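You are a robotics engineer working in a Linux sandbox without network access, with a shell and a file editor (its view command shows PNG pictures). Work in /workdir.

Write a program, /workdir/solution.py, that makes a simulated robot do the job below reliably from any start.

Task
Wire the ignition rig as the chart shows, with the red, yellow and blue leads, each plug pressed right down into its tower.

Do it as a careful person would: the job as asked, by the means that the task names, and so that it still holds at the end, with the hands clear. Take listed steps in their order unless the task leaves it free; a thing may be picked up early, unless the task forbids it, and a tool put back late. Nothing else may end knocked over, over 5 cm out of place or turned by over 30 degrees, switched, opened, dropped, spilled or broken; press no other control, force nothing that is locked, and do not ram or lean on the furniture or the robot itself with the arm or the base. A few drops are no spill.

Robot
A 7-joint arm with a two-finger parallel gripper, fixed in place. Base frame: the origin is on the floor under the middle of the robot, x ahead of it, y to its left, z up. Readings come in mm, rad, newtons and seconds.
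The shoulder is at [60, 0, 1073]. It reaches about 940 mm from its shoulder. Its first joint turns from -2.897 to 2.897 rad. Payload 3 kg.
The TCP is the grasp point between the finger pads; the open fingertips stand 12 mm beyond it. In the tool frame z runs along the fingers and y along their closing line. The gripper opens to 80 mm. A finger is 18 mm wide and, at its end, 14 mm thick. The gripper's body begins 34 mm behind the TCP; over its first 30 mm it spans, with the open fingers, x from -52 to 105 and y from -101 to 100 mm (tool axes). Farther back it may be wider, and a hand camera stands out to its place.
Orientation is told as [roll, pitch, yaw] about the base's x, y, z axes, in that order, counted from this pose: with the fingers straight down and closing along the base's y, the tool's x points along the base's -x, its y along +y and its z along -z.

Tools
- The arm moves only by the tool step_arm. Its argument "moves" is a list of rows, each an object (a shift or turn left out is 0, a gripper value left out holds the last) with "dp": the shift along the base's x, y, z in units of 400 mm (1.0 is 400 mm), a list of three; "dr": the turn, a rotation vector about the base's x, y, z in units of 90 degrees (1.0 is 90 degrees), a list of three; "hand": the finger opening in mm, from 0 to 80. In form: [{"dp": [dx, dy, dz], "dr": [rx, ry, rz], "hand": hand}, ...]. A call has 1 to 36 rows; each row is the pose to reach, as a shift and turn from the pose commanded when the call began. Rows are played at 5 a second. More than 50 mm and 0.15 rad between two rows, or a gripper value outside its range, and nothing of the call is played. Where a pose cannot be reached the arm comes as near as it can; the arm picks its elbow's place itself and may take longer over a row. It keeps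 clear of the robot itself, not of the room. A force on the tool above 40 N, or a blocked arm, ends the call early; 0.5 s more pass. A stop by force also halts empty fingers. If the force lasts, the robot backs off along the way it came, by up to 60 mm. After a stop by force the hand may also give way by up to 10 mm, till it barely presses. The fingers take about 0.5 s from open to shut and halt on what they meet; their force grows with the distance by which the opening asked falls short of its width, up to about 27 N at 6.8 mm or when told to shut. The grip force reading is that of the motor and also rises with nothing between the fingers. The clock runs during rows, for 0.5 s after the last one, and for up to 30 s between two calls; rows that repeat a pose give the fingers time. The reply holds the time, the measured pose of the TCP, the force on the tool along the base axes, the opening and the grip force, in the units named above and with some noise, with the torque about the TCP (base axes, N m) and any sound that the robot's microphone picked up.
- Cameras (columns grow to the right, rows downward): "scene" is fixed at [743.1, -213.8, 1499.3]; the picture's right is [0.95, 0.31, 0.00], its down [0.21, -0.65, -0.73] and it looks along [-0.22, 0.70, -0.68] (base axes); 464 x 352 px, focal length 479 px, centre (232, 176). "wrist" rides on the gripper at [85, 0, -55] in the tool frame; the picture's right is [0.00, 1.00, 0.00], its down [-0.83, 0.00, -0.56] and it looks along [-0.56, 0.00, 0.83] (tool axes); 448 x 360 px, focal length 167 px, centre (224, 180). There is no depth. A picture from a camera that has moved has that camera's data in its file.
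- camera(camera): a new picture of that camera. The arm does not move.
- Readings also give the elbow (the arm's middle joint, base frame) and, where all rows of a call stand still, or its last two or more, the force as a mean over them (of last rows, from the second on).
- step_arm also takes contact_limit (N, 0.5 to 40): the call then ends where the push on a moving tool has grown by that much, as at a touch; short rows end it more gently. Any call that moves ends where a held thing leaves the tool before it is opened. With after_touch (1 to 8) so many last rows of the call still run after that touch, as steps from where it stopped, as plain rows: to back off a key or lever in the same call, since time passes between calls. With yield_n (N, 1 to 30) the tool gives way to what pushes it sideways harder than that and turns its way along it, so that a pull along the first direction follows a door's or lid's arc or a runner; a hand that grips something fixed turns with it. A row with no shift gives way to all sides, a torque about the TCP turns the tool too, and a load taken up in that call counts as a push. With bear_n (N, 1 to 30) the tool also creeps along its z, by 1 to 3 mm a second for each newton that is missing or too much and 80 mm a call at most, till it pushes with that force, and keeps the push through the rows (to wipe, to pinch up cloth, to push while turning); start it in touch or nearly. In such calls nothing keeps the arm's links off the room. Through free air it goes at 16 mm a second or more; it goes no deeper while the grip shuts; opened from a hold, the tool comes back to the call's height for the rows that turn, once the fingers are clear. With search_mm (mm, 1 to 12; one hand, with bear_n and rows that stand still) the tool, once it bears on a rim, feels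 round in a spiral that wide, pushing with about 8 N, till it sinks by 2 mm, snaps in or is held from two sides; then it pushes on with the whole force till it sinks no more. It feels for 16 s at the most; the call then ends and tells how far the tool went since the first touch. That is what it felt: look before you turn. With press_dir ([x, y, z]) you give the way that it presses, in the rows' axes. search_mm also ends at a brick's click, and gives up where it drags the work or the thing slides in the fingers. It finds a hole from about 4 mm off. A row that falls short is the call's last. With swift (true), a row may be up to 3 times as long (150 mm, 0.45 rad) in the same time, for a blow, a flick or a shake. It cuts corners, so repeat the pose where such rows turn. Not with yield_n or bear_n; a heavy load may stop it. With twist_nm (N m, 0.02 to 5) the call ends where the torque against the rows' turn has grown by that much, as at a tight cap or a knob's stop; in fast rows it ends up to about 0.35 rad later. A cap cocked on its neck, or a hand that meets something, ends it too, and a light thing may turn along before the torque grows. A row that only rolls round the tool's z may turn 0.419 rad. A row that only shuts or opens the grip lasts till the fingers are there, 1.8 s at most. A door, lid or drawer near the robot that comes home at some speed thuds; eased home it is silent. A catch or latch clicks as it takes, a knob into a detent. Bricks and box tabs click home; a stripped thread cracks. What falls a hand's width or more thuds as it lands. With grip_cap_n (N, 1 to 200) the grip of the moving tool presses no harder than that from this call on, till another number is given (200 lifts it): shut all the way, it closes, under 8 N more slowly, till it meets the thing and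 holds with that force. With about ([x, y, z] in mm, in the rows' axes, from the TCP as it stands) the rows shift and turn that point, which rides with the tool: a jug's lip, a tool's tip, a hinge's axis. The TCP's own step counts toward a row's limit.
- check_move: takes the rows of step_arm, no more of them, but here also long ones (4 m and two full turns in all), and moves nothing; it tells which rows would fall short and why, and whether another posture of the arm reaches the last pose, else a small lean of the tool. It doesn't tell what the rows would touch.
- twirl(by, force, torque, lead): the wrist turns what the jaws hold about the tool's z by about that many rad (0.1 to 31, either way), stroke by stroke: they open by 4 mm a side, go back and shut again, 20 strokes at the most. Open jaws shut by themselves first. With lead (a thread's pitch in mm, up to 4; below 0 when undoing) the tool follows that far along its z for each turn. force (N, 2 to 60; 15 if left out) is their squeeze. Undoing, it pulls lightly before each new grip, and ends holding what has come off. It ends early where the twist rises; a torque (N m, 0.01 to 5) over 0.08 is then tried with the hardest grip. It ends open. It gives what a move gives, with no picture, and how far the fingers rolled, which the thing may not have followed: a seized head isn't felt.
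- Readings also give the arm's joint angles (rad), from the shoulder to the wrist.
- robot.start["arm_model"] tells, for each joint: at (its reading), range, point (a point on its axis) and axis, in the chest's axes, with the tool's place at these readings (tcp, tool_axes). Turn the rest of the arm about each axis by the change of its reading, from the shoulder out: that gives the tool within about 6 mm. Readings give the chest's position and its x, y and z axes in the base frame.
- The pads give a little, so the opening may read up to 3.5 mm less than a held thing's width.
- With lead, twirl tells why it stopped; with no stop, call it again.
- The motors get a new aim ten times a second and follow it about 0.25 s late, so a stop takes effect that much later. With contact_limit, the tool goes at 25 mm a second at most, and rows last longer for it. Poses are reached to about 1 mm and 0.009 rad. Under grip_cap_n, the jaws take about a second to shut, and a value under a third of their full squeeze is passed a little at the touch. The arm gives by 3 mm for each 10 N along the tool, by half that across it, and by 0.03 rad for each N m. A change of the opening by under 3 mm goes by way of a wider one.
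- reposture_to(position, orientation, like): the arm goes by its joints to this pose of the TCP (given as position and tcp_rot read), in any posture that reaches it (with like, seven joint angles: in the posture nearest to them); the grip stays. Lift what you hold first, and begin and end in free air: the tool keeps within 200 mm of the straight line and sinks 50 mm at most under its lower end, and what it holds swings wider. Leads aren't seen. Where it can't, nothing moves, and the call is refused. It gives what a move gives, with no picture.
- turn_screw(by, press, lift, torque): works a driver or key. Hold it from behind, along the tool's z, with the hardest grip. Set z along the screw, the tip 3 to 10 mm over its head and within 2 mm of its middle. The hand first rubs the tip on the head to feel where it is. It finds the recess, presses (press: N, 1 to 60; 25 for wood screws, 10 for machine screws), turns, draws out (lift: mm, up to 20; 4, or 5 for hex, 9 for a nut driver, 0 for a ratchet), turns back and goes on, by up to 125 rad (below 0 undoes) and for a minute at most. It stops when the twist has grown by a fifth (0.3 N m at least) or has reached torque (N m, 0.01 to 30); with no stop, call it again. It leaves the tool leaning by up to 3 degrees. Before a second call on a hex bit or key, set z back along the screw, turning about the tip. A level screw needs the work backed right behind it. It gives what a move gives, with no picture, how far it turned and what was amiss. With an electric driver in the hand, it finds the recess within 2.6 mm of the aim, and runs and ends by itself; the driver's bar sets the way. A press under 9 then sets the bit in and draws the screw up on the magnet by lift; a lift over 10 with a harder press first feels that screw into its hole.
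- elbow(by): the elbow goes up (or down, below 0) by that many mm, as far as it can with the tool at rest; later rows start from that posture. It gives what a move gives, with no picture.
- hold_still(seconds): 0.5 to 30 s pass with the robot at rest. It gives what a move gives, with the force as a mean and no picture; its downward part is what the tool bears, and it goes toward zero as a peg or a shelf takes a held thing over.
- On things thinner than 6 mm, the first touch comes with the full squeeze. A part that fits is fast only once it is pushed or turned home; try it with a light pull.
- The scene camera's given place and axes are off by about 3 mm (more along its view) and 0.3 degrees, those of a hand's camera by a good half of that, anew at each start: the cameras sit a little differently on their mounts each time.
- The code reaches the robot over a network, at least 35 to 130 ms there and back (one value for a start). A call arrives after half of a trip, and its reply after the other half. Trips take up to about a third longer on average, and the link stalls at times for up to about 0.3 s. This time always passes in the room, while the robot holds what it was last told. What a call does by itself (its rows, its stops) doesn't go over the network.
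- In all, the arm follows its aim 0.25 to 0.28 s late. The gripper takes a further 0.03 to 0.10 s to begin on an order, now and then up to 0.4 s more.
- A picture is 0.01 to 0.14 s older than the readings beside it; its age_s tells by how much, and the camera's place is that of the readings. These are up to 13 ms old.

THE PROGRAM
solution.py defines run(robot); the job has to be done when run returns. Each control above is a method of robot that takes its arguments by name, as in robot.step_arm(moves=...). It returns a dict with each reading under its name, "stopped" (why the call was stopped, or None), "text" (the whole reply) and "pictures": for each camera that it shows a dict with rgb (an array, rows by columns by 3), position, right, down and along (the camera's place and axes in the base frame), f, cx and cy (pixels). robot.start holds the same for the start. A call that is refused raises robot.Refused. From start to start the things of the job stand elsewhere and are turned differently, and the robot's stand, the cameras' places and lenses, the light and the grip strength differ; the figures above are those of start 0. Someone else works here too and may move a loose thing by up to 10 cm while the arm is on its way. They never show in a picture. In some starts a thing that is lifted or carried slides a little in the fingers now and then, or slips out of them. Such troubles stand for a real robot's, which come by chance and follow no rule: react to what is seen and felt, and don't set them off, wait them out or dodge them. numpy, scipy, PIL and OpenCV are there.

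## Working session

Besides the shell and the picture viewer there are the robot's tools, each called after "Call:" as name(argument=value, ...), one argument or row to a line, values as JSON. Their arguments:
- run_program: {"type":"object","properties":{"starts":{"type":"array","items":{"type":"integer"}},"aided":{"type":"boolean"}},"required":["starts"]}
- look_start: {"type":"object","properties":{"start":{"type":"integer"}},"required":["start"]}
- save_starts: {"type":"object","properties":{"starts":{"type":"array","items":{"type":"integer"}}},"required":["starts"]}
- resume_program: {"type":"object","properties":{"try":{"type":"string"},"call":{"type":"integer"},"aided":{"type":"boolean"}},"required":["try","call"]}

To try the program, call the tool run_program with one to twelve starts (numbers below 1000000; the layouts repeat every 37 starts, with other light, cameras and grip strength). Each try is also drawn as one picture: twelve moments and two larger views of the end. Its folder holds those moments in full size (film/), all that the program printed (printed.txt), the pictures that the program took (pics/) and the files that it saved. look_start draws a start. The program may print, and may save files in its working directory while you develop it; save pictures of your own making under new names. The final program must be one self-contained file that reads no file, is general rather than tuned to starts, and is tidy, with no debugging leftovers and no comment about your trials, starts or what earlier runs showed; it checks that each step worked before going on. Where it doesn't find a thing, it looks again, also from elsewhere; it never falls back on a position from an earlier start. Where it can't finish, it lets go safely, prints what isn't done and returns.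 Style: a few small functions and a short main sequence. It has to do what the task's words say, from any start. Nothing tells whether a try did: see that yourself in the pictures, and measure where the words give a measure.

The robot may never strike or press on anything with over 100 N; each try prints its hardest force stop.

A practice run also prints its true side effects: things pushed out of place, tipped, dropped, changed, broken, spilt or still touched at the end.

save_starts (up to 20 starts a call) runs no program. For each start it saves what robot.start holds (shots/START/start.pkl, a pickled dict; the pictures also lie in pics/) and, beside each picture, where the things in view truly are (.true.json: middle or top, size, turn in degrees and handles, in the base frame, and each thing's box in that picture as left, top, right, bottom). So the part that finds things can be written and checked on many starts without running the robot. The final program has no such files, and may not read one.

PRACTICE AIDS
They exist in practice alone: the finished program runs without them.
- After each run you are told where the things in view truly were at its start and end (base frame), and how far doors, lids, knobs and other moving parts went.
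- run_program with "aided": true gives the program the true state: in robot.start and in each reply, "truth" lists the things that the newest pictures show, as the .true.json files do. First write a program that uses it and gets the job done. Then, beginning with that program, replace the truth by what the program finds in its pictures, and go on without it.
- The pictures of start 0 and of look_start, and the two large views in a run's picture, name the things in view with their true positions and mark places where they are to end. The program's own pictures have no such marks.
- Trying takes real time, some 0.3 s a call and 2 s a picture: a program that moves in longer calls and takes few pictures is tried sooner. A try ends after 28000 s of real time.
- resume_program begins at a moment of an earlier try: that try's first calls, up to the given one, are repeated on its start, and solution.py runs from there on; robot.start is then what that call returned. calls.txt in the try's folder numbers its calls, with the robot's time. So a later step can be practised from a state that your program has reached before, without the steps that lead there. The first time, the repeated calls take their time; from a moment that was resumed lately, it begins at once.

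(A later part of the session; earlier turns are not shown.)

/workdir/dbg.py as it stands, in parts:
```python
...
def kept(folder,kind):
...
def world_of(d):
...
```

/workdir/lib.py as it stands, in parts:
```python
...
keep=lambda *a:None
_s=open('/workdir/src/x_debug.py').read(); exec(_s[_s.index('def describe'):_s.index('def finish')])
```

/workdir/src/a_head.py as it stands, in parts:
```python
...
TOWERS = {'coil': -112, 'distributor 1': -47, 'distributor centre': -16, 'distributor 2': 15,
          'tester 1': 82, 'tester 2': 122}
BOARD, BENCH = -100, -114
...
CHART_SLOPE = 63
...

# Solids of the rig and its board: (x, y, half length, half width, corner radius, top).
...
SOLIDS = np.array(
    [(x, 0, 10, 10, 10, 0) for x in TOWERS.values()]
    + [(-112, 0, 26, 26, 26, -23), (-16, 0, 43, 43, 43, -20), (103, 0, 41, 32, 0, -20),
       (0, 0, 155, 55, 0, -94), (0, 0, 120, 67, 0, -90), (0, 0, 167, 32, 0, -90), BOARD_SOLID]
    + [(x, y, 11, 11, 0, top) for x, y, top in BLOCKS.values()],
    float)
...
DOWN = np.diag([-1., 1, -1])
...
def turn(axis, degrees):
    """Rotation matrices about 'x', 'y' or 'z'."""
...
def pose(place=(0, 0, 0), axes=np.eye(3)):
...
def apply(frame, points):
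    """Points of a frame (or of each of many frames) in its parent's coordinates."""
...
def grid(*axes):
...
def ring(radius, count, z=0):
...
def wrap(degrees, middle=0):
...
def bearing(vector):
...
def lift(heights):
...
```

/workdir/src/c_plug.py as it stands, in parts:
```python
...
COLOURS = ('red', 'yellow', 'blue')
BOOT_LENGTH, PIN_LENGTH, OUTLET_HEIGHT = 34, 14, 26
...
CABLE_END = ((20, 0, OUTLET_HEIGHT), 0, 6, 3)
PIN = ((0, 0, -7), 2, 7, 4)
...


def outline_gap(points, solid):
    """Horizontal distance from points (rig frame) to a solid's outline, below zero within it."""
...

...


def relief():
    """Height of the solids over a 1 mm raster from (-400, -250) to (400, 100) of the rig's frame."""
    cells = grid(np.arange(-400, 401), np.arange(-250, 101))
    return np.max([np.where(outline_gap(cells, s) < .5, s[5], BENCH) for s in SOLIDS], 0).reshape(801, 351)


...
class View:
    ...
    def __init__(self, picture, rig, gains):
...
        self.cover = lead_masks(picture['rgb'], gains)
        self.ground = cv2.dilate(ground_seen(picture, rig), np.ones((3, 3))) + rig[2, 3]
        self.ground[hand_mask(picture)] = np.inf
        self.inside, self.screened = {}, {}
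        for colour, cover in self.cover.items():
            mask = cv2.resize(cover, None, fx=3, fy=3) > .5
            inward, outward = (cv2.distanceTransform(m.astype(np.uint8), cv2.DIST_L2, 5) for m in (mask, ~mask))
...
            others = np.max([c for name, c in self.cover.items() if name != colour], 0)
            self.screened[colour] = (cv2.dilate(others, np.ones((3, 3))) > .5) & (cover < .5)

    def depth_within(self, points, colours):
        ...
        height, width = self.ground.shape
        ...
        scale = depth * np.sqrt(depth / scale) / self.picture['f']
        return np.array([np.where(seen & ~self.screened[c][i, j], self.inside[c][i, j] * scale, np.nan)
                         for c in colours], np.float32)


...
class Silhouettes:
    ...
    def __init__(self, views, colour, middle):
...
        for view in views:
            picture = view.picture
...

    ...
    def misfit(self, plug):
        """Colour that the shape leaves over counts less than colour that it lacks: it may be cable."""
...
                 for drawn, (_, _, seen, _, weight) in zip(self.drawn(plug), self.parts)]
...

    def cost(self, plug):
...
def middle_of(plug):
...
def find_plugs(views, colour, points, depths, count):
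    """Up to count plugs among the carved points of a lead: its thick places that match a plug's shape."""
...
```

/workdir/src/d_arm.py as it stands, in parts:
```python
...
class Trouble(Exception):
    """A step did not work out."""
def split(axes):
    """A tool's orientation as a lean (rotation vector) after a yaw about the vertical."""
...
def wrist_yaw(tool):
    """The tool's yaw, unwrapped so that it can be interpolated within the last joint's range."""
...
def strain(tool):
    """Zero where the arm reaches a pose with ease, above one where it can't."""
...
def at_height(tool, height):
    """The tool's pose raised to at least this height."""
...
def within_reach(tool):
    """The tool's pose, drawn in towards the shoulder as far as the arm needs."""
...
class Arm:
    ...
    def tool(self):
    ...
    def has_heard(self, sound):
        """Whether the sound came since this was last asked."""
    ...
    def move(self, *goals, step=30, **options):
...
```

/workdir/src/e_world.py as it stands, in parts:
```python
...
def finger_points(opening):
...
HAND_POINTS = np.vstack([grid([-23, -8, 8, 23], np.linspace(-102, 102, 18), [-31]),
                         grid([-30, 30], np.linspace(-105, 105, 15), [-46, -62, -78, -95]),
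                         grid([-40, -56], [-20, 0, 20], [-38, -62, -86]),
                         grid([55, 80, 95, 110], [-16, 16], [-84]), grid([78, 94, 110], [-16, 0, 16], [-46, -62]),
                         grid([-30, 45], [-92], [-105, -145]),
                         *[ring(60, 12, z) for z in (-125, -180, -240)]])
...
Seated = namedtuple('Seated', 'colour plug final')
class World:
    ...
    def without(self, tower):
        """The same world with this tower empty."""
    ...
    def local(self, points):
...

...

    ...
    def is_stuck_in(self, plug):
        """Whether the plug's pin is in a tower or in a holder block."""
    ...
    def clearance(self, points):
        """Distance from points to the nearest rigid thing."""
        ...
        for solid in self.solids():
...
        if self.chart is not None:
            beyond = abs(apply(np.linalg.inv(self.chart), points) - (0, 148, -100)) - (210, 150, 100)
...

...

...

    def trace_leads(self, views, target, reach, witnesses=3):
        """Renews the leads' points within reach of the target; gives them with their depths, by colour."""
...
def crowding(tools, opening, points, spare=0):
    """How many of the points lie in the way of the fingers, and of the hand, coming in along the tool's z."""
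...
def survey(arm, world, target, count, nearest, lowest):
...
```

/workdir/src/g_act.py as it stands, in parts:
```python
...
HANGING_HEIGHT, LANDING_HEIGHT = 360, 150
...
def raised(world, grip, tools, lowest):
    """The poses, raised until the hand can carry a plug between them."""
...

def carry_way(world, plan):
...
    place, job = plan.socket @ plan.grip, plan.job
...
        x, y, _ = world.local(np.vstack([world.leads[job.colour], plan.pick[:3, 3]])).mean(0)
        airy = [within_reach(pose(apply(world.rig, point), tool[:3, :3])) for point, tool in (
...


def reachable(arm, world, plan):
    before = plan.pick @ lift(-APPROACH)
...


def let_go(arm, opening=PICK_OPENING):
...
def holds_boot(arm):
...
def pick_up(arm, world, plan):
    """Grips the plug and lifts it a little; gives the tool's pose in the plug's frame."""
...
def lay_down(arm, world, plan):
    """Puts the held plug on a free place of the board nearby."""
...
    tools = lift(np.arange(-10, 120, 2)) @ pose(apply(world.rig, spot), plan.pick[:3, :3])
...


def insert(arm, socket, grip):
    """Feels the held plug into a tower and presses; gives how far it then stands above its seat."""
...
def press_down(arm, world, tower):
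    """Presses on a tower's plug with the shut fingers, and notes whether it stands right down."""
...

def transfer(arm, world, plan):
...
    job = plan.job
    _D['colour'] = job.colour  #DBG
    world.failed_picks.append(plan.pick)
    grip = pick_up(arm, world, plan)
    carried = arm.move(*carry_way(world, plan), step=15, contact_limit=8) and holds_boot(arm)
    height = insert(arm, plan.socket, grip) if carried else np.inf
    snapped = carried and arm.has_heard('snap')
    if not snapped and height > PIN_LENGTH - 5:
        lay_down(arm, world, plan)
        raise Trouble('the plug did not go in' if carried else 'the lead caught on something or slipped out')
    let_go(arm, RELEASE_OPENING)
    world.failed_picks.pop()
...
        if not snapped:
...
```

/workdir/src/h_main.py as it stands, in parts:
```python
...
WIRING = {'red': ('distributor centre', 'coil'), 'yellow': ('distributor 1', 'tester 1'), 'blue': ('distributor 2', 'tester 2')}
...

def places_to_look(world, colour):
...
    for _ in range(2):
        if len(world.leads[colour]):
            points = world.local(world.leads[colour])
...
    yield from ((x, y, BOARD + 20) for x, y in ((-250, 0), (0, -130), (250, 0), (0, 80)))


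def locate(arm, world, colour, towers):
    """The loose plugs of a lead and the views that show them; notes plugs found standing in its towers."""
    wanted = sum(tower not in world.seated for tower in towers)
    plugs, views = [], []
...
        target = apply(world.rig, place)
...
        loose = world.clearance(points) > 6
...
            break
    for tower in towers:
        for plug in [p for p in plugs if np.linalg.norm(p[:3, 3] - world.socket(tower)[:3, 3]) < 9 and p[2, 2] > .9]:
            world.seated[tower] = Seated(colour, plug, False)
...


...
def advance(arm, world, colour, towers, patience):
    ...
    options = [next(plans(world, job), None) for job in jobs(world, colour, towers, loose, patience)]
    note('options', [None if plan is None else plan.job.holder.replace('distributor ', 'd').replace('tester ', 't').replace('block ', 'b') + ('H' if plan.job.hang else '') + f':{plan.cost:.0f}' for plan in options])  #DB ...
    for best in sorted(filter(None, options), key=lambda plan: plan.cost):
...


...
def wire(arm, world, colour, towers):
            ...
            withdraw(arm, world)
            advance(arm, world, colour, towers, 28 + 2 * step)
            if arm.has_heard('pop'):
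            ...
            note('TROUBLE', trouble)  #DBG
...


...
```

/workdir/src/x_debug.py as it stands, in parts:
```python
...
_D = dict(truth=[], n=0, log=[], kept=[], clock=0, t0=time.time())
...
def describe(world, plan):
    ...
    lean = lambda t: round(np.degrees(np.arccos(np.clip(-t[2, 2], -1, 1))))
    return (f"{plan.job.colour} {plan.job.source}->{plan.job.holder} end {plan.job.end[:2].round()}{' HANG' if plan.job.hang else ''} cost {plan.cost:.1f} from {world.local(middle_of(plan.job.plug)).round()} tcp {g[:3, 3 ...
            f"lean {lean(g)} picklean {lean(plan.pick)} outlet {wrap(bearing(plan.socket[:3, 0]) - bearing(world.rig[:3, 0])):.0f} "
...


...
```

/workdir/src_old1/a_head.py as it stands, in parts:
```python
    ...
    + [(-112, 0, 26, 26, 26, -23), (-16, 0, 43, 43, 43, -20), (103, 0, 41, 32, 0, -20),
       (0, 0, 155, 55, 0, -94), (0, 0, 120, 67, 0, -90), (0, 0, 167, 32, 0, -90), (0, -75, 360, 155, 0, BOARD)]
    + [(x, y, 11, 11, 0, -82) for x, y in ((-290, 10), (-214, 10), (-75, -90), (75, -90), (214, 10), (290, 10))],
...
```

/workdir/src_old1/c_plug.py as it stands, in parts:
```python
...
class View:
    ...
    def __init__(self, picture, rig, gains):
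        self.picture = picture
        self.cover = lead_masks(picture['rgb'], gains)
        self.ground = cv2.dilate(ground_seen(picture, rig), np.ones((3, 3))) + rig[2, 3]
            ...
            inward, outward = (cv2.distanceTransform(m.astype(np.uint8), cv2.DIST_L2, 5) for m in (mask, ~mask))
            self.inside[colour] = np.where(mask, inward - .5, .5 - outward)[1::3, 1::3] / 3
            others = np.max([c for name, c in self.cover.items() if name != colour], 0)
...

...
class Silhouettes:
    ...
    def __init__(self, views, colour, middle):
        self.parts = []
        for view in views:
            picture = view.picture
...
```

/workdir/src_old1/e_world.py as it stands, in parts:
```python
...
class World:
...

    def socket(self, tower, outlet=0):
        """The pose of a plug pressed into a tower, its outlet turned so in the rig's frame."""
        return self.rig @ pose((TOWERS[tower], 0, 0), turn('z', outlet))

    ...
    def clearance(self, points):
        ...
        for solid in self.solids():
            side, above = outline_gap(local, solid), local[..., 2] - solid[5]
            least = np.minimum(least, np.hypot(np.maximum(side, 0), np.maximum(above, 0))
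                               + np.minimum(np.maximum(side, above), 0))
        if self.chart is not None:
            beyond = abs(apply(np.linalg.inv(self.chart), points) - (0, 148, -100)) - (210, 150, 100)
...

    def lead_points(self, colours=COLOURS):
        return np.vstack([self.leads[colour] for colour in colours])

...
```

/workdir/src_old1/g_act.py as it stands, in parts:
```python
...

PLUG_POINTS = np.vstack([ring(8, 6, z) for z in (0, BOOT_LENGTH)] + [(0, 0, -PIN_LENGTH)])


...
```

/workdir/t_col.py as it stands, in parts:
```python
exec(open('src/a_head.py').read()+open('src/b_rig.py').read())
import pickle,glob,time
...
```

View /workdir/runs/013_start11/film.png

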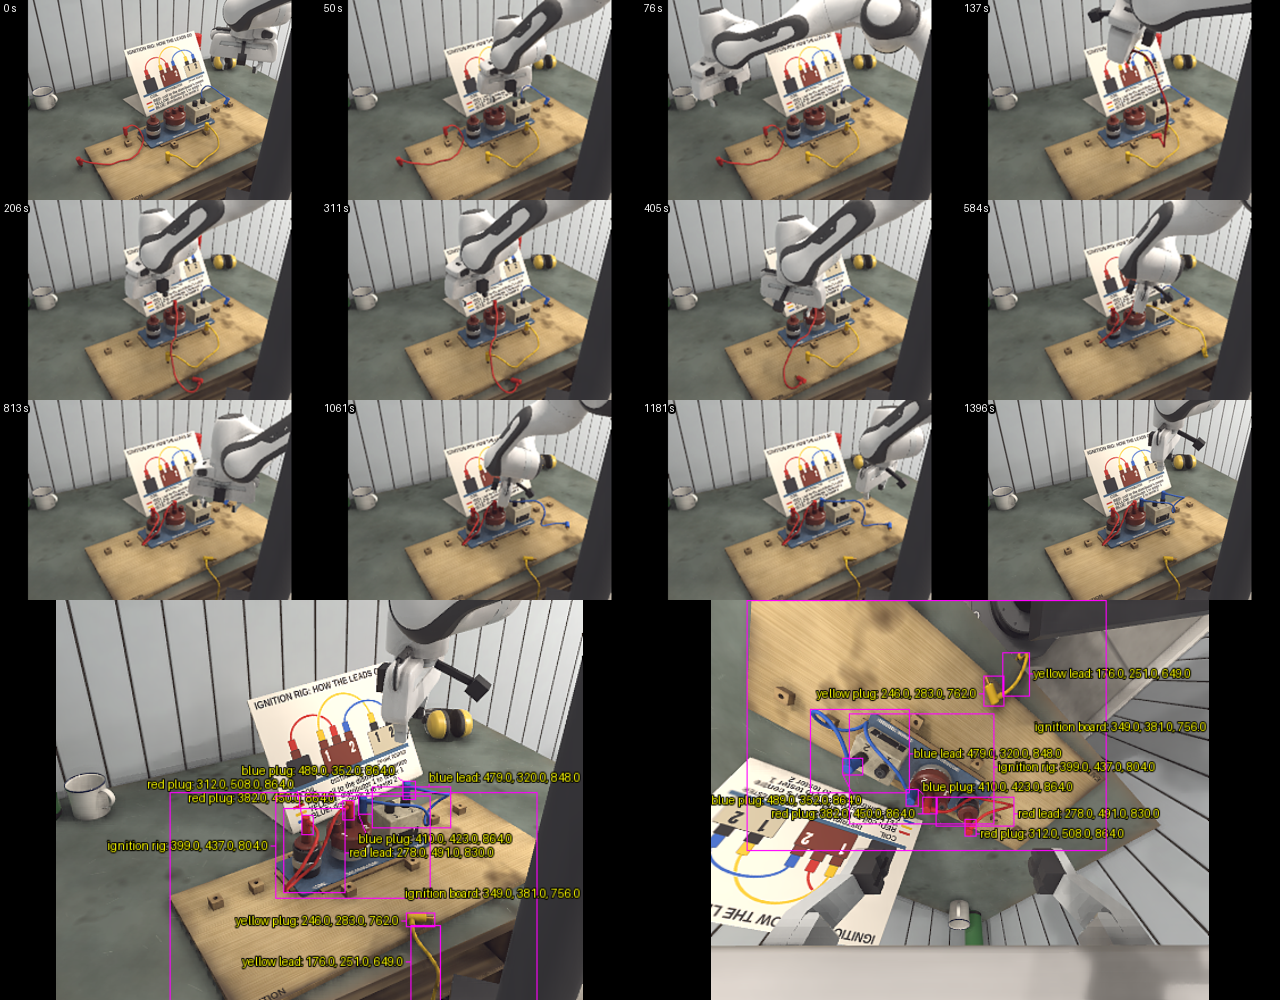

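```bash
cd /workdir; python3 - <<'E'
p='src/a_head.py'; s=open(p).read()
s=s.replace("BLOCKS = np.array([(side * x, y, -82) for x, y in ((290, 10), (214, 10), (75, -90)) for side in (-1, 1)])\n",
"""BLOCKS = {f'block {x}': (x, y, -82) for x, y in ((-290, 10), (-214, 10), (-75, -90), (75, -90), (214, 10), (290, 10))}
HOLDERS = {name: np.array(top, float) for name, top in [*BLOCKS.items(), *((t, (x, 0, 0)) for t, x in TOWERS.items())]}
""")
s=s.replace("for x, y, top in BLOCKS]","for x, y, top in BLOCKS.values()]")
s=s.replace("(0, -75, 360, 155, 0, BOARD)]","BOARD_SOLID]").replace("SOLIDS = np.array(","BOARD_SOLID = (0, -75, 360, 155, 0, BOARD)\nSOLIDS = np.array(")
open(p,'w').write(s)

p='src/c_plug.py'; s=open(p).read()
s=s.replace('''def relief():''','''def solid_gap(points, solid):
    """Distance from points (rig frame) to a solid, below zero within it."""
    side, above = outline_gap(points, solid), points[..., 2] - solid[5]
    return np.hypot(np.maximum(side, 0), np.maximum(above, 0)) + np.minimum(np.maximum(side, above), 0)


def relief():''')
s=s.replace("        self.picture = picture\n","        self.picture, self.rig = picture, rig\n")
s=s.replace("PIN = ((0, 0, -7), 2, 7, 4)\n","PIN = ((0, 0, -7), 2, 7, 4)\nPLUG_POINTS = np.vstack([ring(8, 12, 0), ring(8, 12, BOOT_LENGTH), ring(2.5, 4, -PIN_LENGTH)])\n")
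s=s.replace("        self.parts = []\n","        self.parts, self.to_rig = [], np.linalg.inv(views[0].rig)\n")
s=s.replace('''        """Colour that the shape leaves over counts less than colour that it lacks: it may be cable."""
        return np.concatenate([np.zeros(0)] + [weight * (drawn - seen) * np.where(drawn > seen, 1, .7) for drawn, (
            _, _, seen, _, weight) in zip(self.drawn(plug), self.parts)])
''','''        """Colour that the shape leaves over counts less than colour that it lacks: it may be cable."""
        wrong = [weight * (drawn - seen) * np.where(drawn > seen, 1, .7)
                 for drawn, (_, _, seen, _, weight) in zip(self.drawn(plug), self.parts)]
        points = apply(self.to_rig @ plug, PLUG_POINTS)
        sunk = np.minimum(np.minimum(solid_gap(points, BOARD_SOLID), points[:, 2] - BENCH), 0)
        return np.concatenate(wrong + [.5 * sunk])
''')
s=s.replace("np.where(seen & ~self.screened[c][i, j], self.inside[c][i, j] * scale, np.nan)","np.where(seen & ~self.screened[c][i, j], self.inside[c][i, j] * scale, np.nan)")
s=s.replace("self.inside[colour] = np.where(mask, inward - .5, .5 - outward)[1::3, 1::3] / 3","self.inside[colour] = np.where(mask, inward - .5, .5 - np.minimum(outward, 999))[1::3, 1::3] / 3")
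open(p,'w').write(s)

p='src/e_world.py'; s=open(p).read()
s=s.replace('''    def socket(self, tower, outlet=0):
        """The pose of a plug pressed into a tower, its outlet turned so in the rig's frame."""
        return self.rig @ pose((TOWERS[tower], 0, 0), turn('z', outlet))''','''    def socket(self, holder, outlet=0):
        """The pose of a plug pressed into a tower or a block, its outlet turned so in the rig's frame."""
        return self.rig @ pose(HOLDERS[holder], turn('z', outlet))''')
s=s.replace('''            side, above = outline_gap(local, solid), local[..., 2] - solid[5]
            least = np.minimum(least, np.hypot(np.maximum(side, 0), np.maximum(above, 0))
                               + np.minimum(np.maximum(side, above), 0))
''','''            least = np.minimum(least, solid_gap(local, solid))
''')
s=s.replace('''    def lead_points(self, colours=COLOURS):
        return np.vstack([self.leads[colour] for colour in colours])''','''    def lead_points(self, but=None):
        return np.vstack([points for colour, points in self.leads.items() if colour != but])''')
open(p,'w').write(s)
E
cat > src/f_plan.py <<'E'


# ---------------------------------------------------------------- choosing a grip

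PICK_OPENING, RELEASE_OPENING = 27, 23
APPROACH = 45


def good_grips(first_spin):
    """Tool poses (plug frame) that hold the boot well and keep off the outlet, and what speaks against each."""
    height, spin, lean, back = grid([5, 7, 9, 12, 17, 22, 26], first_spin + np.arange(0, 360, 15),
                                    np.arange(-60, 106, 15), [0, 4, 7, 9]).T
    grips = lift(height) @ pose(axes=turn('z', spin) @ turn('y', lean) @ DOWN) @ lift(-back)
    x, _, z = apply(np.linalg.inv(grips), grid([0], [0], np.arange(BOOT_LENGTH))).T
    held = ((abs(x) < 9) & (abs(z - 1) < 10)).sum(0)
    outlet = np.vstack([ring(r, 12, s) for s, r in ((9, 6), (13, 6), (17, 6), (23, 4), (30, 4))])
    x, y, z = apply(np.linalg.inv(grips), outlet[:, ::-1] + (0, 0, OUTLET_HEIGHT)).T
    pinched = ((abs(x) < 10) & (abs(y) > 8) & (z < 13)).any(0)
    beside = ((abs(x) < 12) & (abs(y) > 6.5) & (z < 15)).any(0)
    cost = (.25 * (20 - held) + (lean / 45) ** 2 + 1.5 * beside + .035 * back ** 2 + .06 * abs(height - 20)
            + .5 * (1 - np.cos(np.radians(spin))) + 2 * (z.min(0) < -24))
    usable = (held >= 13) & ~pinched
    return grips[usable], cost[usable]


def shortfall(room, wanted, least):
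    """A cost that rises from 0 at the wanted room to 4 at the least that will do."""
    return np.where(room < least, np.inf, 4 * np.clip((wanted - room) / (wanted - least), 0, 1) ** 2)


def pose_costs(world, tools, opening, cables, weight):
    """What speaks against poses of the tool: too little room, or cables in the way."""
    fingers, hand = crowding(tools, opening, cables)
    return (shortfall(world.room(tools, finger_points(opening)), 4, .3) + weight * (fingers + .4 * hand)
            + shortfall(world.room(tools, HAND_POINTS), 10, 2))


def reach_costs(tools):
    lean = np.degrees(np.arccos(np.clip(-tools[..., 2, 2], -1, 1)))
    return shortfall(-strain(tools), 0, -1) + (lean / 50) ** 2


def alike(tools, other):
    """Whether poses lie within 25 mm and 25 degrees of another."""
    return ((np.linalg.norm(tools[..., :3, 3] - other[:3, 3], axis=-1) < 25)
            & ((tools[..., :3, :3] * other[:3, :3]).sum((-1, -2)) > 1 + 2 * np.cos(np.radians(25))))


def picks(world, plug):
    """Ways to pick up a plug: grips, the tool's poses and their costs."""
    lying = abs(plug[2, 2]) < .7
    grips, cost = good_grips((bearing(plug[2]) + 7.5) % 15 - 7.5 if lying else 0)
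    index, roll = grid(np.arange(len(grips)), [0] if world.is_stuck_in(plug) else [0, -10, 10]).T
    grips, cost = grips[index.astype(int)], cost[index.astype(int)]
    tools = plug @ grips @ pose(axes=turn('x', roll))
    cost += .3 * abs(roll) + reach_costs(tools) + sum(8 * alike(tools, failed) for failed in world.failed_picks)
    cables = apply(np.linalg.inv(plug), world.lead_points())
    own = np.linalg.norm(cables - np.clip(cables, 0, (0, 0, BOOT_LENGTH)), axis=1) < 13
    own |= np.linalg.norm(cables - (14, 0, OUTLET_HEIGHT), axis=1) < 9
    cables = apply(plug, cables[~own & (np.linalg.norm(cables, axis=1) < 180)])
    usable = np.isfinite(cost) & (tools[:, 2, 2] < -.45)
    cost[usable] += pose_costs(world, tools[usable], PICK_OPENING, cables, .4)
    usable &= np.isfinite(cost)
    return grips[usable], tools[usable], cost[usable]


# ---------------------------------------------------------------- choosing what to do

# A plug that is to go from the board, a block or a tower (source) to a holder. The cable runs towards
# end (rig frame); with hang, the lead is first lifted till it hangs, and its other plug is landed there.
Job = namedtuple('Job', 'surcharge colour plug source holder end hang')
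Plan = namedtuple('Plan', 'cost job grip pick socket')


def hindrance(world, colour, tower, outlets):
    """How much a cable that leaves a tower in these directions will be in the way of the plugs still to come."""
    free = [HOLDERS[name] - HOLDERS[tower] for name in TOWERS if name != tower and name not in world.seated]
    if not free:
        return 0 * outlets
    cable = (turn('z', outlets) @ (1, 0, 0))[..., None, None, :] * np.arange(15, 80, 5)[:, None, None]
    gap = np.linalg.norm(cable - free, axis=-1).min((-1, -2))
    for name, other in world.seated.items():
        if name != tower and other.colour == colour and other.final:
            gap = np.where(wrap(outlets) * world.outlet(other.plug) < 0, 0, gap)
    return 2 * shortfall(gap, 28, 17)


def tower_costs(world, job, outlets, turns):
    """The cable should leave sideways, on the side where it lies, and not be twisted on the way.

    At an outer tower a hindering cable can be put right afterwards.
    """
    start, goal = world.local(middle_of(job.plug)), HOLDERS[job.holder]
    side = 1 if job.end[1] > -25 else -1
    far = job.end + (0, 60 * side, 0)
    wanted = 90 * side + np.clip(wrap(bearing(far - goal) - 90 * side), -25, 25)
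    cost = (wrap(outlets - wanted) / 55) ** 2 + hindrance(world, job.colour, job.holder, outlets)
    if not job.source and 'distributor' not in job.holder:
        cost = np.minimum(cost, 9)
    lead = world.local(np.vstack([world.leads[job.colour], apply(job.plug, (20, 0, OUTLET_HEIGHT))]))
    near = bearing(lead[np.linalg.norm(lead - start, axis=1) < 70].mean(0) - start)
    bend = wrap(outlets - turns - near) + wrap(near - bearing(far - start))
    swing = wrap(bearing(far - goal) - bearing(far - start))
    return cost + (np.maximum(abs(bend + turns - swing) - 90, 0) / 80) ** 2


def block_costs(world, job, outlets, turns):
    """The lead should keep its shape, turning as a whole about its other end."""
    if job.hang is not None:
        return (wrap(outlets - job.hang) / 30) ** 2
    swing = wrap(bearing(job.end - HOLDERS[job.holder]) - bearing(job.end - world.local(middle_of(job.plug))))
    return ((turns - swing) / 45) ** 2


def plans(world, job):
    """Distinct ways to do a job, about the best first."""
    world = world.without(job.source)
    grips, tools, pick_costs = picks(world, job.plug)
    if not len(grips):
        return
    outlets = np.arange(0, 360, 10.)
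    sockets = world.socket(job.holder, outlets)
    places = (sockets @ grips[:, None]).reshape(-1, 4, 4)
    turns = wrist_yaw(places).reshape(len(grips), -1) - wrist_yaw(tools)[:, None]
    cost = pick_costs[:, None] + (tower_costs if job.holder in TOWERS else block_costs)(world, job, outlets, turns)
    cost = job.surcharge + cost.ravel() + reach_costs(places)
    order = np.argsort(cost)[:np.isfinite(cost).sum()]
    cables = world.lead_points(but=job.colour)
    cables = cables[(np.linalg.norm(cables - sockets[0, :3, 3], axis=1) < 180) & (cables[:, 2] > sockets[0, 2, 3] - 30)]
    given = []
    for part in np.split(order, range(1500, len(order), 1500))[:8]:
        total = cost[part] + pose_costs(world, lift(6) @ places[part], RELEASE_OPENING, cables, .04)
        total += shortfall(world.room(places[part], HAND_POINTS), 6, 0)
        total += 2 * (world.room(places[part], finger_points(16)) < .5)
        for k in np.argsort(total)[:np.isfinite(total).sum()]:
            i, j = divmod(part[k], len(outlets))
            if not any(alike(tools[i], pick) and alike(places[part[k]], place) for pick, place in given):
                given.append((tools[i], places[part[k]]))
                yield Plan(total[k], job, grips[i], tools[i], sockets[j])


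def span(start, end):
    return np.linalg.norm((np.asarray(end) - start)[..., :2], axis=-1)


def free_spot(world, colour, near):
    """A place on the board (rig frame), close to the given one, with little around it."""
    spots = grid(np.arange(-290, 291, 15), np.arange(-150, -70, 15), [BOARD + 15])
    others = world.local(world.lead_points(but=colour))
    things = np.vstack([others[others[:, 2] < -40], *BLOCKS.values(), grid(np.arange(-160, 161, 20), [-60], [BOARD])])
    room = cKDTree(things[:, :2]).query(spots[:, :2])[0]
    return spots[(np.minimum(room, 90) - .35 * span(spots, near)).argmax()]


def usable_blocks(world, colour, towers):
    """The free blocks from which a lead reaches both its towers, and what speaks against each."""
    others = world.local(world.lead_points(but=colour))
    for block in BLOCKS:
        reach = max(span(HOLDERS[block], HOLDERS[tower]) for tower in towers)
        if reach < 280 and (np.linalg.norm(others - HOLDERS[block] - (0, 0, 15), axis=1) < 20).sum() < 15:
            yield block, (max(reach - 215, 0) / 30) ** 2


def parking_jobs(world, job, towers):
    """Ways to stand a plug in a block while the lead's other plug stays where it is."""
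    start = world.local(middle_of(job.plug))
    for block, cost in usable_blocks(world, job.colour, towers):
        goal = HOLDERS[block]
        swing = wrap(bearing(job.end - goal) - bearing(job.end - start))
        cost += ((span(goal, job.end) - span(start, job.end)) / 50) ** 2 + (swing / 70) ** 2 + (span(start, goal) / 120) ** 2
        if 45 < span(goal, job.end) < 270 and cost < 15:
            yield job._replace(surcharge=job.surcharge + cost, holder=block)


def hanging_jobs(world, job, towers):
    """Ways to lift a lead by one plug, land the other on free board, and stand the first in a block."""
    bend = world.outlet(job.plug) - bearing(job.end - world.local(middle_of(job.plug)))
    for block, cost in usable_blocks(world, job.colour, towers):
        goal = HOLDERS[block]
        spot = free_spot(world, job.colour, (np.sign(goal[0]) * 240, -115, 0) + world.chance.uniform(-30, 30, 3))
        outlet = bearing(spot - goal) + bend + world.chance.uniform(-60, 60)
        cost += abs(spot[0] - np.mean([TOWERS[tower] for tower in towers])) / 40
        yield job._replace(surcharge=job.surcharge + cost, holder=block, end=spot, hang=outlet)


def jobs(world, colour, towers, loose, patience):
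    """What could be done next for a lead.

    A loose plug topples when the other is lifted, so one of them is first parked in a block. A plug that
    lies too flat for the crowded distributor is stood upright in the lead's outer tower on its way there.
    """
    inner, outer = sorted(towers, key=lambda tower: 'distributor' not in tower)
    ends = [(None, plug) for plug in loose] + [(t, world.seated[t].plug) for t in towers if t in world.seated]
    for source, plug in ends:
        held_in, other = next((end for end in ends if end[1] is not plug), (None, None))
        lead = np.vstack([world.leads[colour], plug[:3, 3]])
        end = lead[span(plug[:3, 3], lead).argmax()] if other is None else apply(other, (80 * bool(held_in), 0, 0))
        job = Job(0, colour, plug, source, inner, world.local(end), None)
        stuck = bool(source) or world.is_stuck_in(plug)
        if held_in:
            if not source or not world.seated[source].final:
                yield job._replace(holder=outer if held_in == inner else inner)
            if held_in == outer and not stuck:
                yield from parking_jobs(world, job._replace(surcharge=4), towers)
        elif other is not None and world.is_stuck_in(other):
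            yield job._replace(surcharge=patience * (source == inner))
            if not source:
                yield job._replace(surcharge=8, holder=outer)
        else:
            yield from hanging_jobs(world, job._replace(surcharge=patience), towers)
            if not stuck:
                yield from parking_jobs(world, job, towers)
                yield job._replace(surcharge=20, holder=outer)
            if source != inner and not (stuck and not source):
                yield job._replace(surcharge=16)
E
python3 - <<'E'
p='/workdir/src/g_act.py'; s=open(p).read()
s=s.replace("PLUG_POINTS = np.vstack([ring(8, 6, z) for z in (0, BOOT_LENGTH)] + [(0, 0, -PIN_LENGTH)])\n","")
a=s.index("def carry_way"); b=s.index("def reachable")
s=s[:a]+'''def carry_way(world, plan):
    """Corners of the way from the pick to above the holder; a tower is come at from the cable's side."""
    place, job = plan.socket @ plan.grip, plan.job
    start, lowest = world.local(plan.pick[:3, 3]), place[2, 3] + PIN_LENGTH + 12
    if job.hang is not None:
        x, y, _ = world.local(np.vstack([world.leads[job.colour], plan.pick[:3, 3]])).mean(0)
        airy = [within_reach(pose(apply(world.rig, point), tool[:3, :3])) for point, tool in (
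            ((x, np.clip(y, -130, start[1]), HANGING_HEIGHT), plan.pick),
            ((*job.end[:2], HANGING_HEIGHT), place), ((*job.end[:2], LANDING_HEIGHT), place))]
        return [lift(50) @ plan.pick, *airy, lift(100) @ place, at_height(place, lowest)]
    lane = world.rig[:3, 1] * np.sign(world.outlet(plan.socket)) * np.clip(abs(start[1]), 25, 50)
    corners = [plan.pick, pose(lane) @ place, place] if job.holder in TOWERS else [plan.pick, place]
    return raised(world, plan.grip, corners, max(lowest, plan.pick[2, 3] + 22))


'''+s[b:]
a=s.index("def transfer")
s=s[:a]+'''def transfer(arm, world, plan):
    """Takes a plug to its holder and presses it in."""
    job = plan.job
    _D['colour'] = job.colour  #DBG
    world.failed_picks.append(plan.pick)
    grip = pick_up(arm, world, plan)
    carried = arm.move(*carry_way(world, plan), step=15, contact_limit=8) and holds_boot(arm)
    height = insert(arm, plan.socket, grip) if carried else np.inf
    snapped = carried and arm.has_heard('snap')
    if not snapped and height > PIN_LENGTH - 5:
        lay_down(arm, world, plan)
        raise Trouble('the plug did not go in' if carried else 'the lead caught on something or slipped out')
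    let_go(arm, RELEASE_OPENING)
    world.failed_picks.pop()
    world.leads[job.colour] = np.linspace(apply(plan.socket, (30, 0, OUTLET_HEIGHT)), apply(world.rig, job.end), 100)
    if job.holder in TOWERS:
        tidy = np.isfinite(hindrance(world, job.colour, job.holder, world.outlet(plan.socket)))
        world.seated[job.holder] = Seated(job.colour, plan.socket, bool(tidy))
        if not snapped:
            press_down(arm, world, job.holder)
'''
s=s.replace("spot = free_spot(world, plan.job.colour, world.local(arm.tool[:3, 3])[:2])","spot = free_spot(world, plan.job.colour, world.local(arm.tool[:3, 3]))")
open(p,'w').write(s)

p='/workdir/src/h_main.py'; s=open(p).read()
a=s.index("def places_to_look"); b=s.index("    for tower in towers:\n        for plug in [p")
s=s[:a]+'''def places_to_look(world, colour):
    """Where the lead was last seen, twice, and then all over the board."""
    for _ in range(2):
        if len(world.leads[colour]):
            points = world.local(world.leads[colour])
            yield (*np.percentile(points[:, :2], (10, 90), axis=0).mean(0) + world.chance.uniform(-20, 20, 2), BOARD + 20)
    yield from ((x, y, BOARD + 20) for x, y in ((-250, 0), (0, -130), (250, 0), (0, 80)))


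def locate(arm, world, colour, towers):
    """The loose plugs of a lead and the views that show them; notes plugs found standing in its towers."""
    wanted = sum(tower not in world.seated for tower in towers)
    plugs, views = [], []
    for look, place in enumerate(places_to_look(world, colour)):
        target = apply(world.rig, place)
        seen = survey(arm, world, target, 4, 260 - 50 * (look % 2), 100)
        points, depths = world.trace_leads(seen, target, 250)[colour]
        loose = world.clearance(points) > 6
        found = find_plugs(seen, colour, points[loose], depths[loose], wanted)
        if len(found) >= len(plugs):
            plugs, views = found, seen
        if len(plugs) == wanted or (look and (plugs or wanted < 2)):
            break
'''+s[b:]
s=s.replace('''    if job.source and np.linalg.norm(plug[:3, 3] - world.socket(job.source)[:3, 3]) < 3:
        plug = world.socket(job.source, world.outlet(plug))
''','')
s=s.replace("(plan.job.tower[-3:], round(float(plan.cost), 1))","plan.job.holder.replace('distributor ', 'd').replace('tester ', 't').replace('block ', 'b') + ('H' if plan.job.hang else '') + f':{plan.cost:.0f}'")
s=s.replace("22 + 3 * step","28 + 2 * step")
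s=s.replace('''            print(f'{colour} lead: {trouble}')
''','''            _D['troubles'] = _D.get('troubles', 0) + 1  #DBG
            if 'can be taken' in str(trouble) or _D['troubles'] > 5:  #DBG
                return  #DBG
''')
open(p,'w').write(s)

p='/workdir/src/x_debug.py'; s=open(p).read()
s=s.replace("{plan.job.tower} spot {None if plan.job.spot is None else plan.job.spot[:2]}","{plan.job.holder} end {plan.job.end[:2].round()}{' HANG' if plan.job.hang else ''}")
open(p,'w').write(s)
E
./build.sh
cat > t_jobs.py <<'E'
from dbg import *
import sys,time
run=sys.argv[1]
for s in sys.argv[2:]:
    s,_,n=s.partition(':')
    done=set()
    for k,d,tr in kept(f'runs/{run}_start{s}','state'):
        c=d['colour']
        if (n and k!=int(n)) or (not n and c in done): continue
        done.add(c); W=world_of(d['world']); t=time.time()
        print(s,k,c,[(W.local(middle_of(p)).round().tolist(),round(np.degrees(np.arccos(p[2,2])))) for p in d['loose']])
        P=[(next(plans(W,j),None),j) for j in jobs(W,c,WIRING[c],d['loose'],28)]
        for p,j in sorted(P,key=lambda p:p[0].cost if p[0] else 999)[:3]: print('    ',describe(W,p) if p else ('none',j.holder))
        print('     ',len(P),'jobs',round(time.time()-t),'s')
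E
python3 t_jobs.py 013 8 16 8:198 11:443 | sed -e 's/  */ /g' -e 's/\. / /g'
```

```text
1330 solution.py
8 34 red [([-130.0, 93.0, -83.0], 11), ([-258.0, 71.0, -70.0], 3)]
 red None->block -214 end [-128 91.] cost 2.3 from [-258 71 -70.] tcp [ 0 0 22.] spin 0 lean 0 picklean 3 outlet -130 turn 33
 red None->block -214 end [-259 70.] cost 6.2 from [-130 93 -83.] tcp [ 1 0 30.] spin 0 lean 15 picklean 12 outlet -170 turn -68
 red None->block -290 end [-128 91.] cost 6.8 from [-258 71 -70.] tcp [ 0 0 22.] spin 0 lean 0 picklean 3 outlet -150 turn 13
 14 jobs 11 s
8 157 yellow [([120.0, -124.0, -77.0], 46), ([-75.0, -91.0, -65.0], 5)]
 yellow None->distributor 1 end [-74 -90.] cost 6.5 from [ 120 -124 -77.] tcp [ 0 0 22.] spin -12 lean 30 picklean 21 outlet -150 turn 74
 yellow None->tester 1 end [-74 -90.] cost 12.7 from [ 120 -124 -77.] tcp [-3 2 18.] spin -27 lean 30 picklean 24 outlet -110 turn 112
 yellow None->block 75 end [ 265 -150.] HANG cost 40.0 from [-75 -91 -65.] tcp [ 3 0 25.] spin 0 lean 45 picklean 50 outlet -110 turn -25
 5 jobs 5 s
8 571 blue [([241.0, 54.0, -69.0], 2), ([377.0, -16.0, -86.0], 31)]
 blue None->block 214 end [370 -21.] cost 2.7 from [241 54 -69.] tcp [ 0 0 22.] spin 0 lean 0 picklean 2 outlet -140 turn -36
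 blue None->block 290 end [370 -21.] cost 7.2 from [241 54 -69.] tcp [ 0 0 22.] spin 0 lean 0 picklean 2 outlet -120 turn -16
 blue None->block 290 end [241 54.] cost 14.0 from [377 -16 -86.] tcp [-2 -1 15.] spin 30 lean 30 picklean 7 outlet -10 turn 11
 17 jobs 12 s
16 34 red [([-325.0, -16.0, -72.0], 31), ([-198.0, 35.0, -70.0], 5)]
 red None->block -214 end [-329 -24.] cost 1.0 from [-198 35 -70.] tcp [ 0 0 22.] spin 0 lean 30 picklean 35 outlet -140 turn -3
 red None->block -290 end [-197 37.] cost 7.4 from [-325 -16 -72.] tcp [ 0 0 26.] spin 0 lean 0 picklean 31 outlet 120 turn -2
 red None->block -290 end [-329 -24.] cost 8.7 from [-198 35 -70.] tcp [ 0 0 22.] spin 0 lean 30 picklean 35 outlet -120 turn 17
 17 jobs 15 s
16 192 yellow [([49.0, -96.0, -89.0], 89), ([-206.0, -163.0, -92.0], 90)]
 yellow None->block -75 end [ 57 -111.] cost 26.7 from [-206 -163 -92.] tcp [ 9 0 28.] spin 2 lean 75 picklean 15 outlet -110 turn -20
 yellow None->tester 1 end [ 57 -111.] cost 37.5 from [-206 -163 -92.] tcp [ 8 0 26.] spin -178 lean 60 picklean 30 outlet -100 turn -10
 yellow None->block 75 end [ 250 -120.] HANG cost 51.9 from [-206 -163 -92.] tcp [ 9 0 28.] spin 2 lean 75 picklean 15 outlet -130 turn -40
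 12 jobs 5 s
16 420 blue [([189.0, 37.0, -68.0], 2), ([252.0, 36.0, -70.0], 10)]
 blue None->block 290 end [190 37.] cost 5.5 from [252 36 -70.] tcp [ 0 0 22.] spin 0 lean 0 picklean 10 outlet 0 turn -17
 blue None->block 290 end [251 34.] cost 13.4 from [189 37 -68.] tcp [-1 0 30.] spin -180 lean 15 picklean 14 outlet 20 turn 156
 blue None->block 75 end [190 37.] cost 15.1 from [252 36 -70.] tcp [ 0 0 26.] spin -180 lean 0 picklean 10 outlet -90 turn -107
 16 jobs 17 s
8 198 yellow [([171.0, -126.0, -91.0], 91)]
 yellow distributor 1->block 75 end [ 265 -150.] HANG cost 35.4 from [-47 0 17.] tcp [ 0 0 22.] spin -180 lean 15 picklean 15 outlet -70 turn -30
 yellow distributor 1->block -75 end [-245 -90.] HANG cost 37.4 from [-47 0 17.] tcp [ 0 0 17.] spin -180 lean 15 picklean 15 outlet 90 turn 130
 yellow None->tester 1 end [ 14 -51.] cost 37.8 from [ 171 -126 -91.] tcp [-1 9 5.] spin -262 lean 90 picklean 10 outlet 170 turn 58
 4 jobs 2 s
11 443 blue [([247.0, -141.0, -94.0], 98)]
 blue None->tester 2 end [ 76 -51.] cost 27.5 from [ 247 -141 -94.] tcp [1 9 5.] spin 83 lean 90 picklean 8 outlet -60 turn -202
 blue distributor 2->block 214 end [ 250 -120.] HANG cost 34.1 from [15 0 17.] tcp [ 0 0 22.] spin -180 lean 15 picklean 15 outlet -30 turn 10
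 blue distributor 2->block 75 end [ 265 -120.] HANG cost 35.8 from [15 0 17.] tcp [ 0 0 22.] spin -180 lean 15 picklean 15 outlet -70 turn -30
 5 jobs 3 s
```

```bash
cd /workdir; ls; wc -l src/*.py; cat build.sh; cat lg.sh
```

```text
ba.py
base.py
build.sh
cases.pkl
dbg.py
geo.py
lg.sh
lib.py
mont.py
pics
rigs.pkl
rigs9.pkl
runs
shots
show.py
solution.py
src
src_old1
start0
sumclose.py
t_cases.py
t_close.py
t_col.py
t_col2.py
t_data.py
t_f2.py
t_fail.py
t_hand.py
t_hand2.py
t_jobs.py
t_land.py
t_mc.py
t_none.py
t_plan.py
t_plug.py
t_rig.py
t_rig2.py
t_rig3.py
t_rig4.py
t_rig5.py
t_stats.py
t_stats2.py
t_why.py
v
  137 src/a_head.py
   91 src/b_rig.py
  244 src/c_plug.py
  129 src/d_arm.py
  187 src/e_world.py
  215 src/f_plan.py
  154 src/g_act.py
  110 src/h_main.py
   21 src/x_collect.py
   63 src/x_debug.py
   24 src/y_exp1.py
 1375 total
#!/bin/bash
cd /workdir
if [ "$1" = final ]; then cat src/[a-h]_*.py | grep -v '#DBG' > solution.py; else cat src/[a-h]_*.py src/x_debug.py > solution.py; fi
python3 -c "import ast;ast.parse(open('solution.py').read())" && wc -l solution.py
#!/bin/bash
# compact view of a run's log
for s in "${@:2}"; do echo "=== $s"; grep -v -e ' cand ' -e ' pre ' -e ' joints ' -e ' unwound' -e ' inspect' -e ' touch \[.*\] \[' -e ' check ' runs/$1_start$s/log.txt | sed -e 's/ \[[01]\.[0-9 .na]*\]$//' -e 's/it sank and bears again, or is held from two sides/sank/' -e 's/  */ /g' -e 's/\. / /g' -e 's/\.\]/]/g' -e 's/distributor /d/g' -e 's/tester /t/g' | grep -v '! in row [0-9]*: limit \[\]' | cut -c1-190; done
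```

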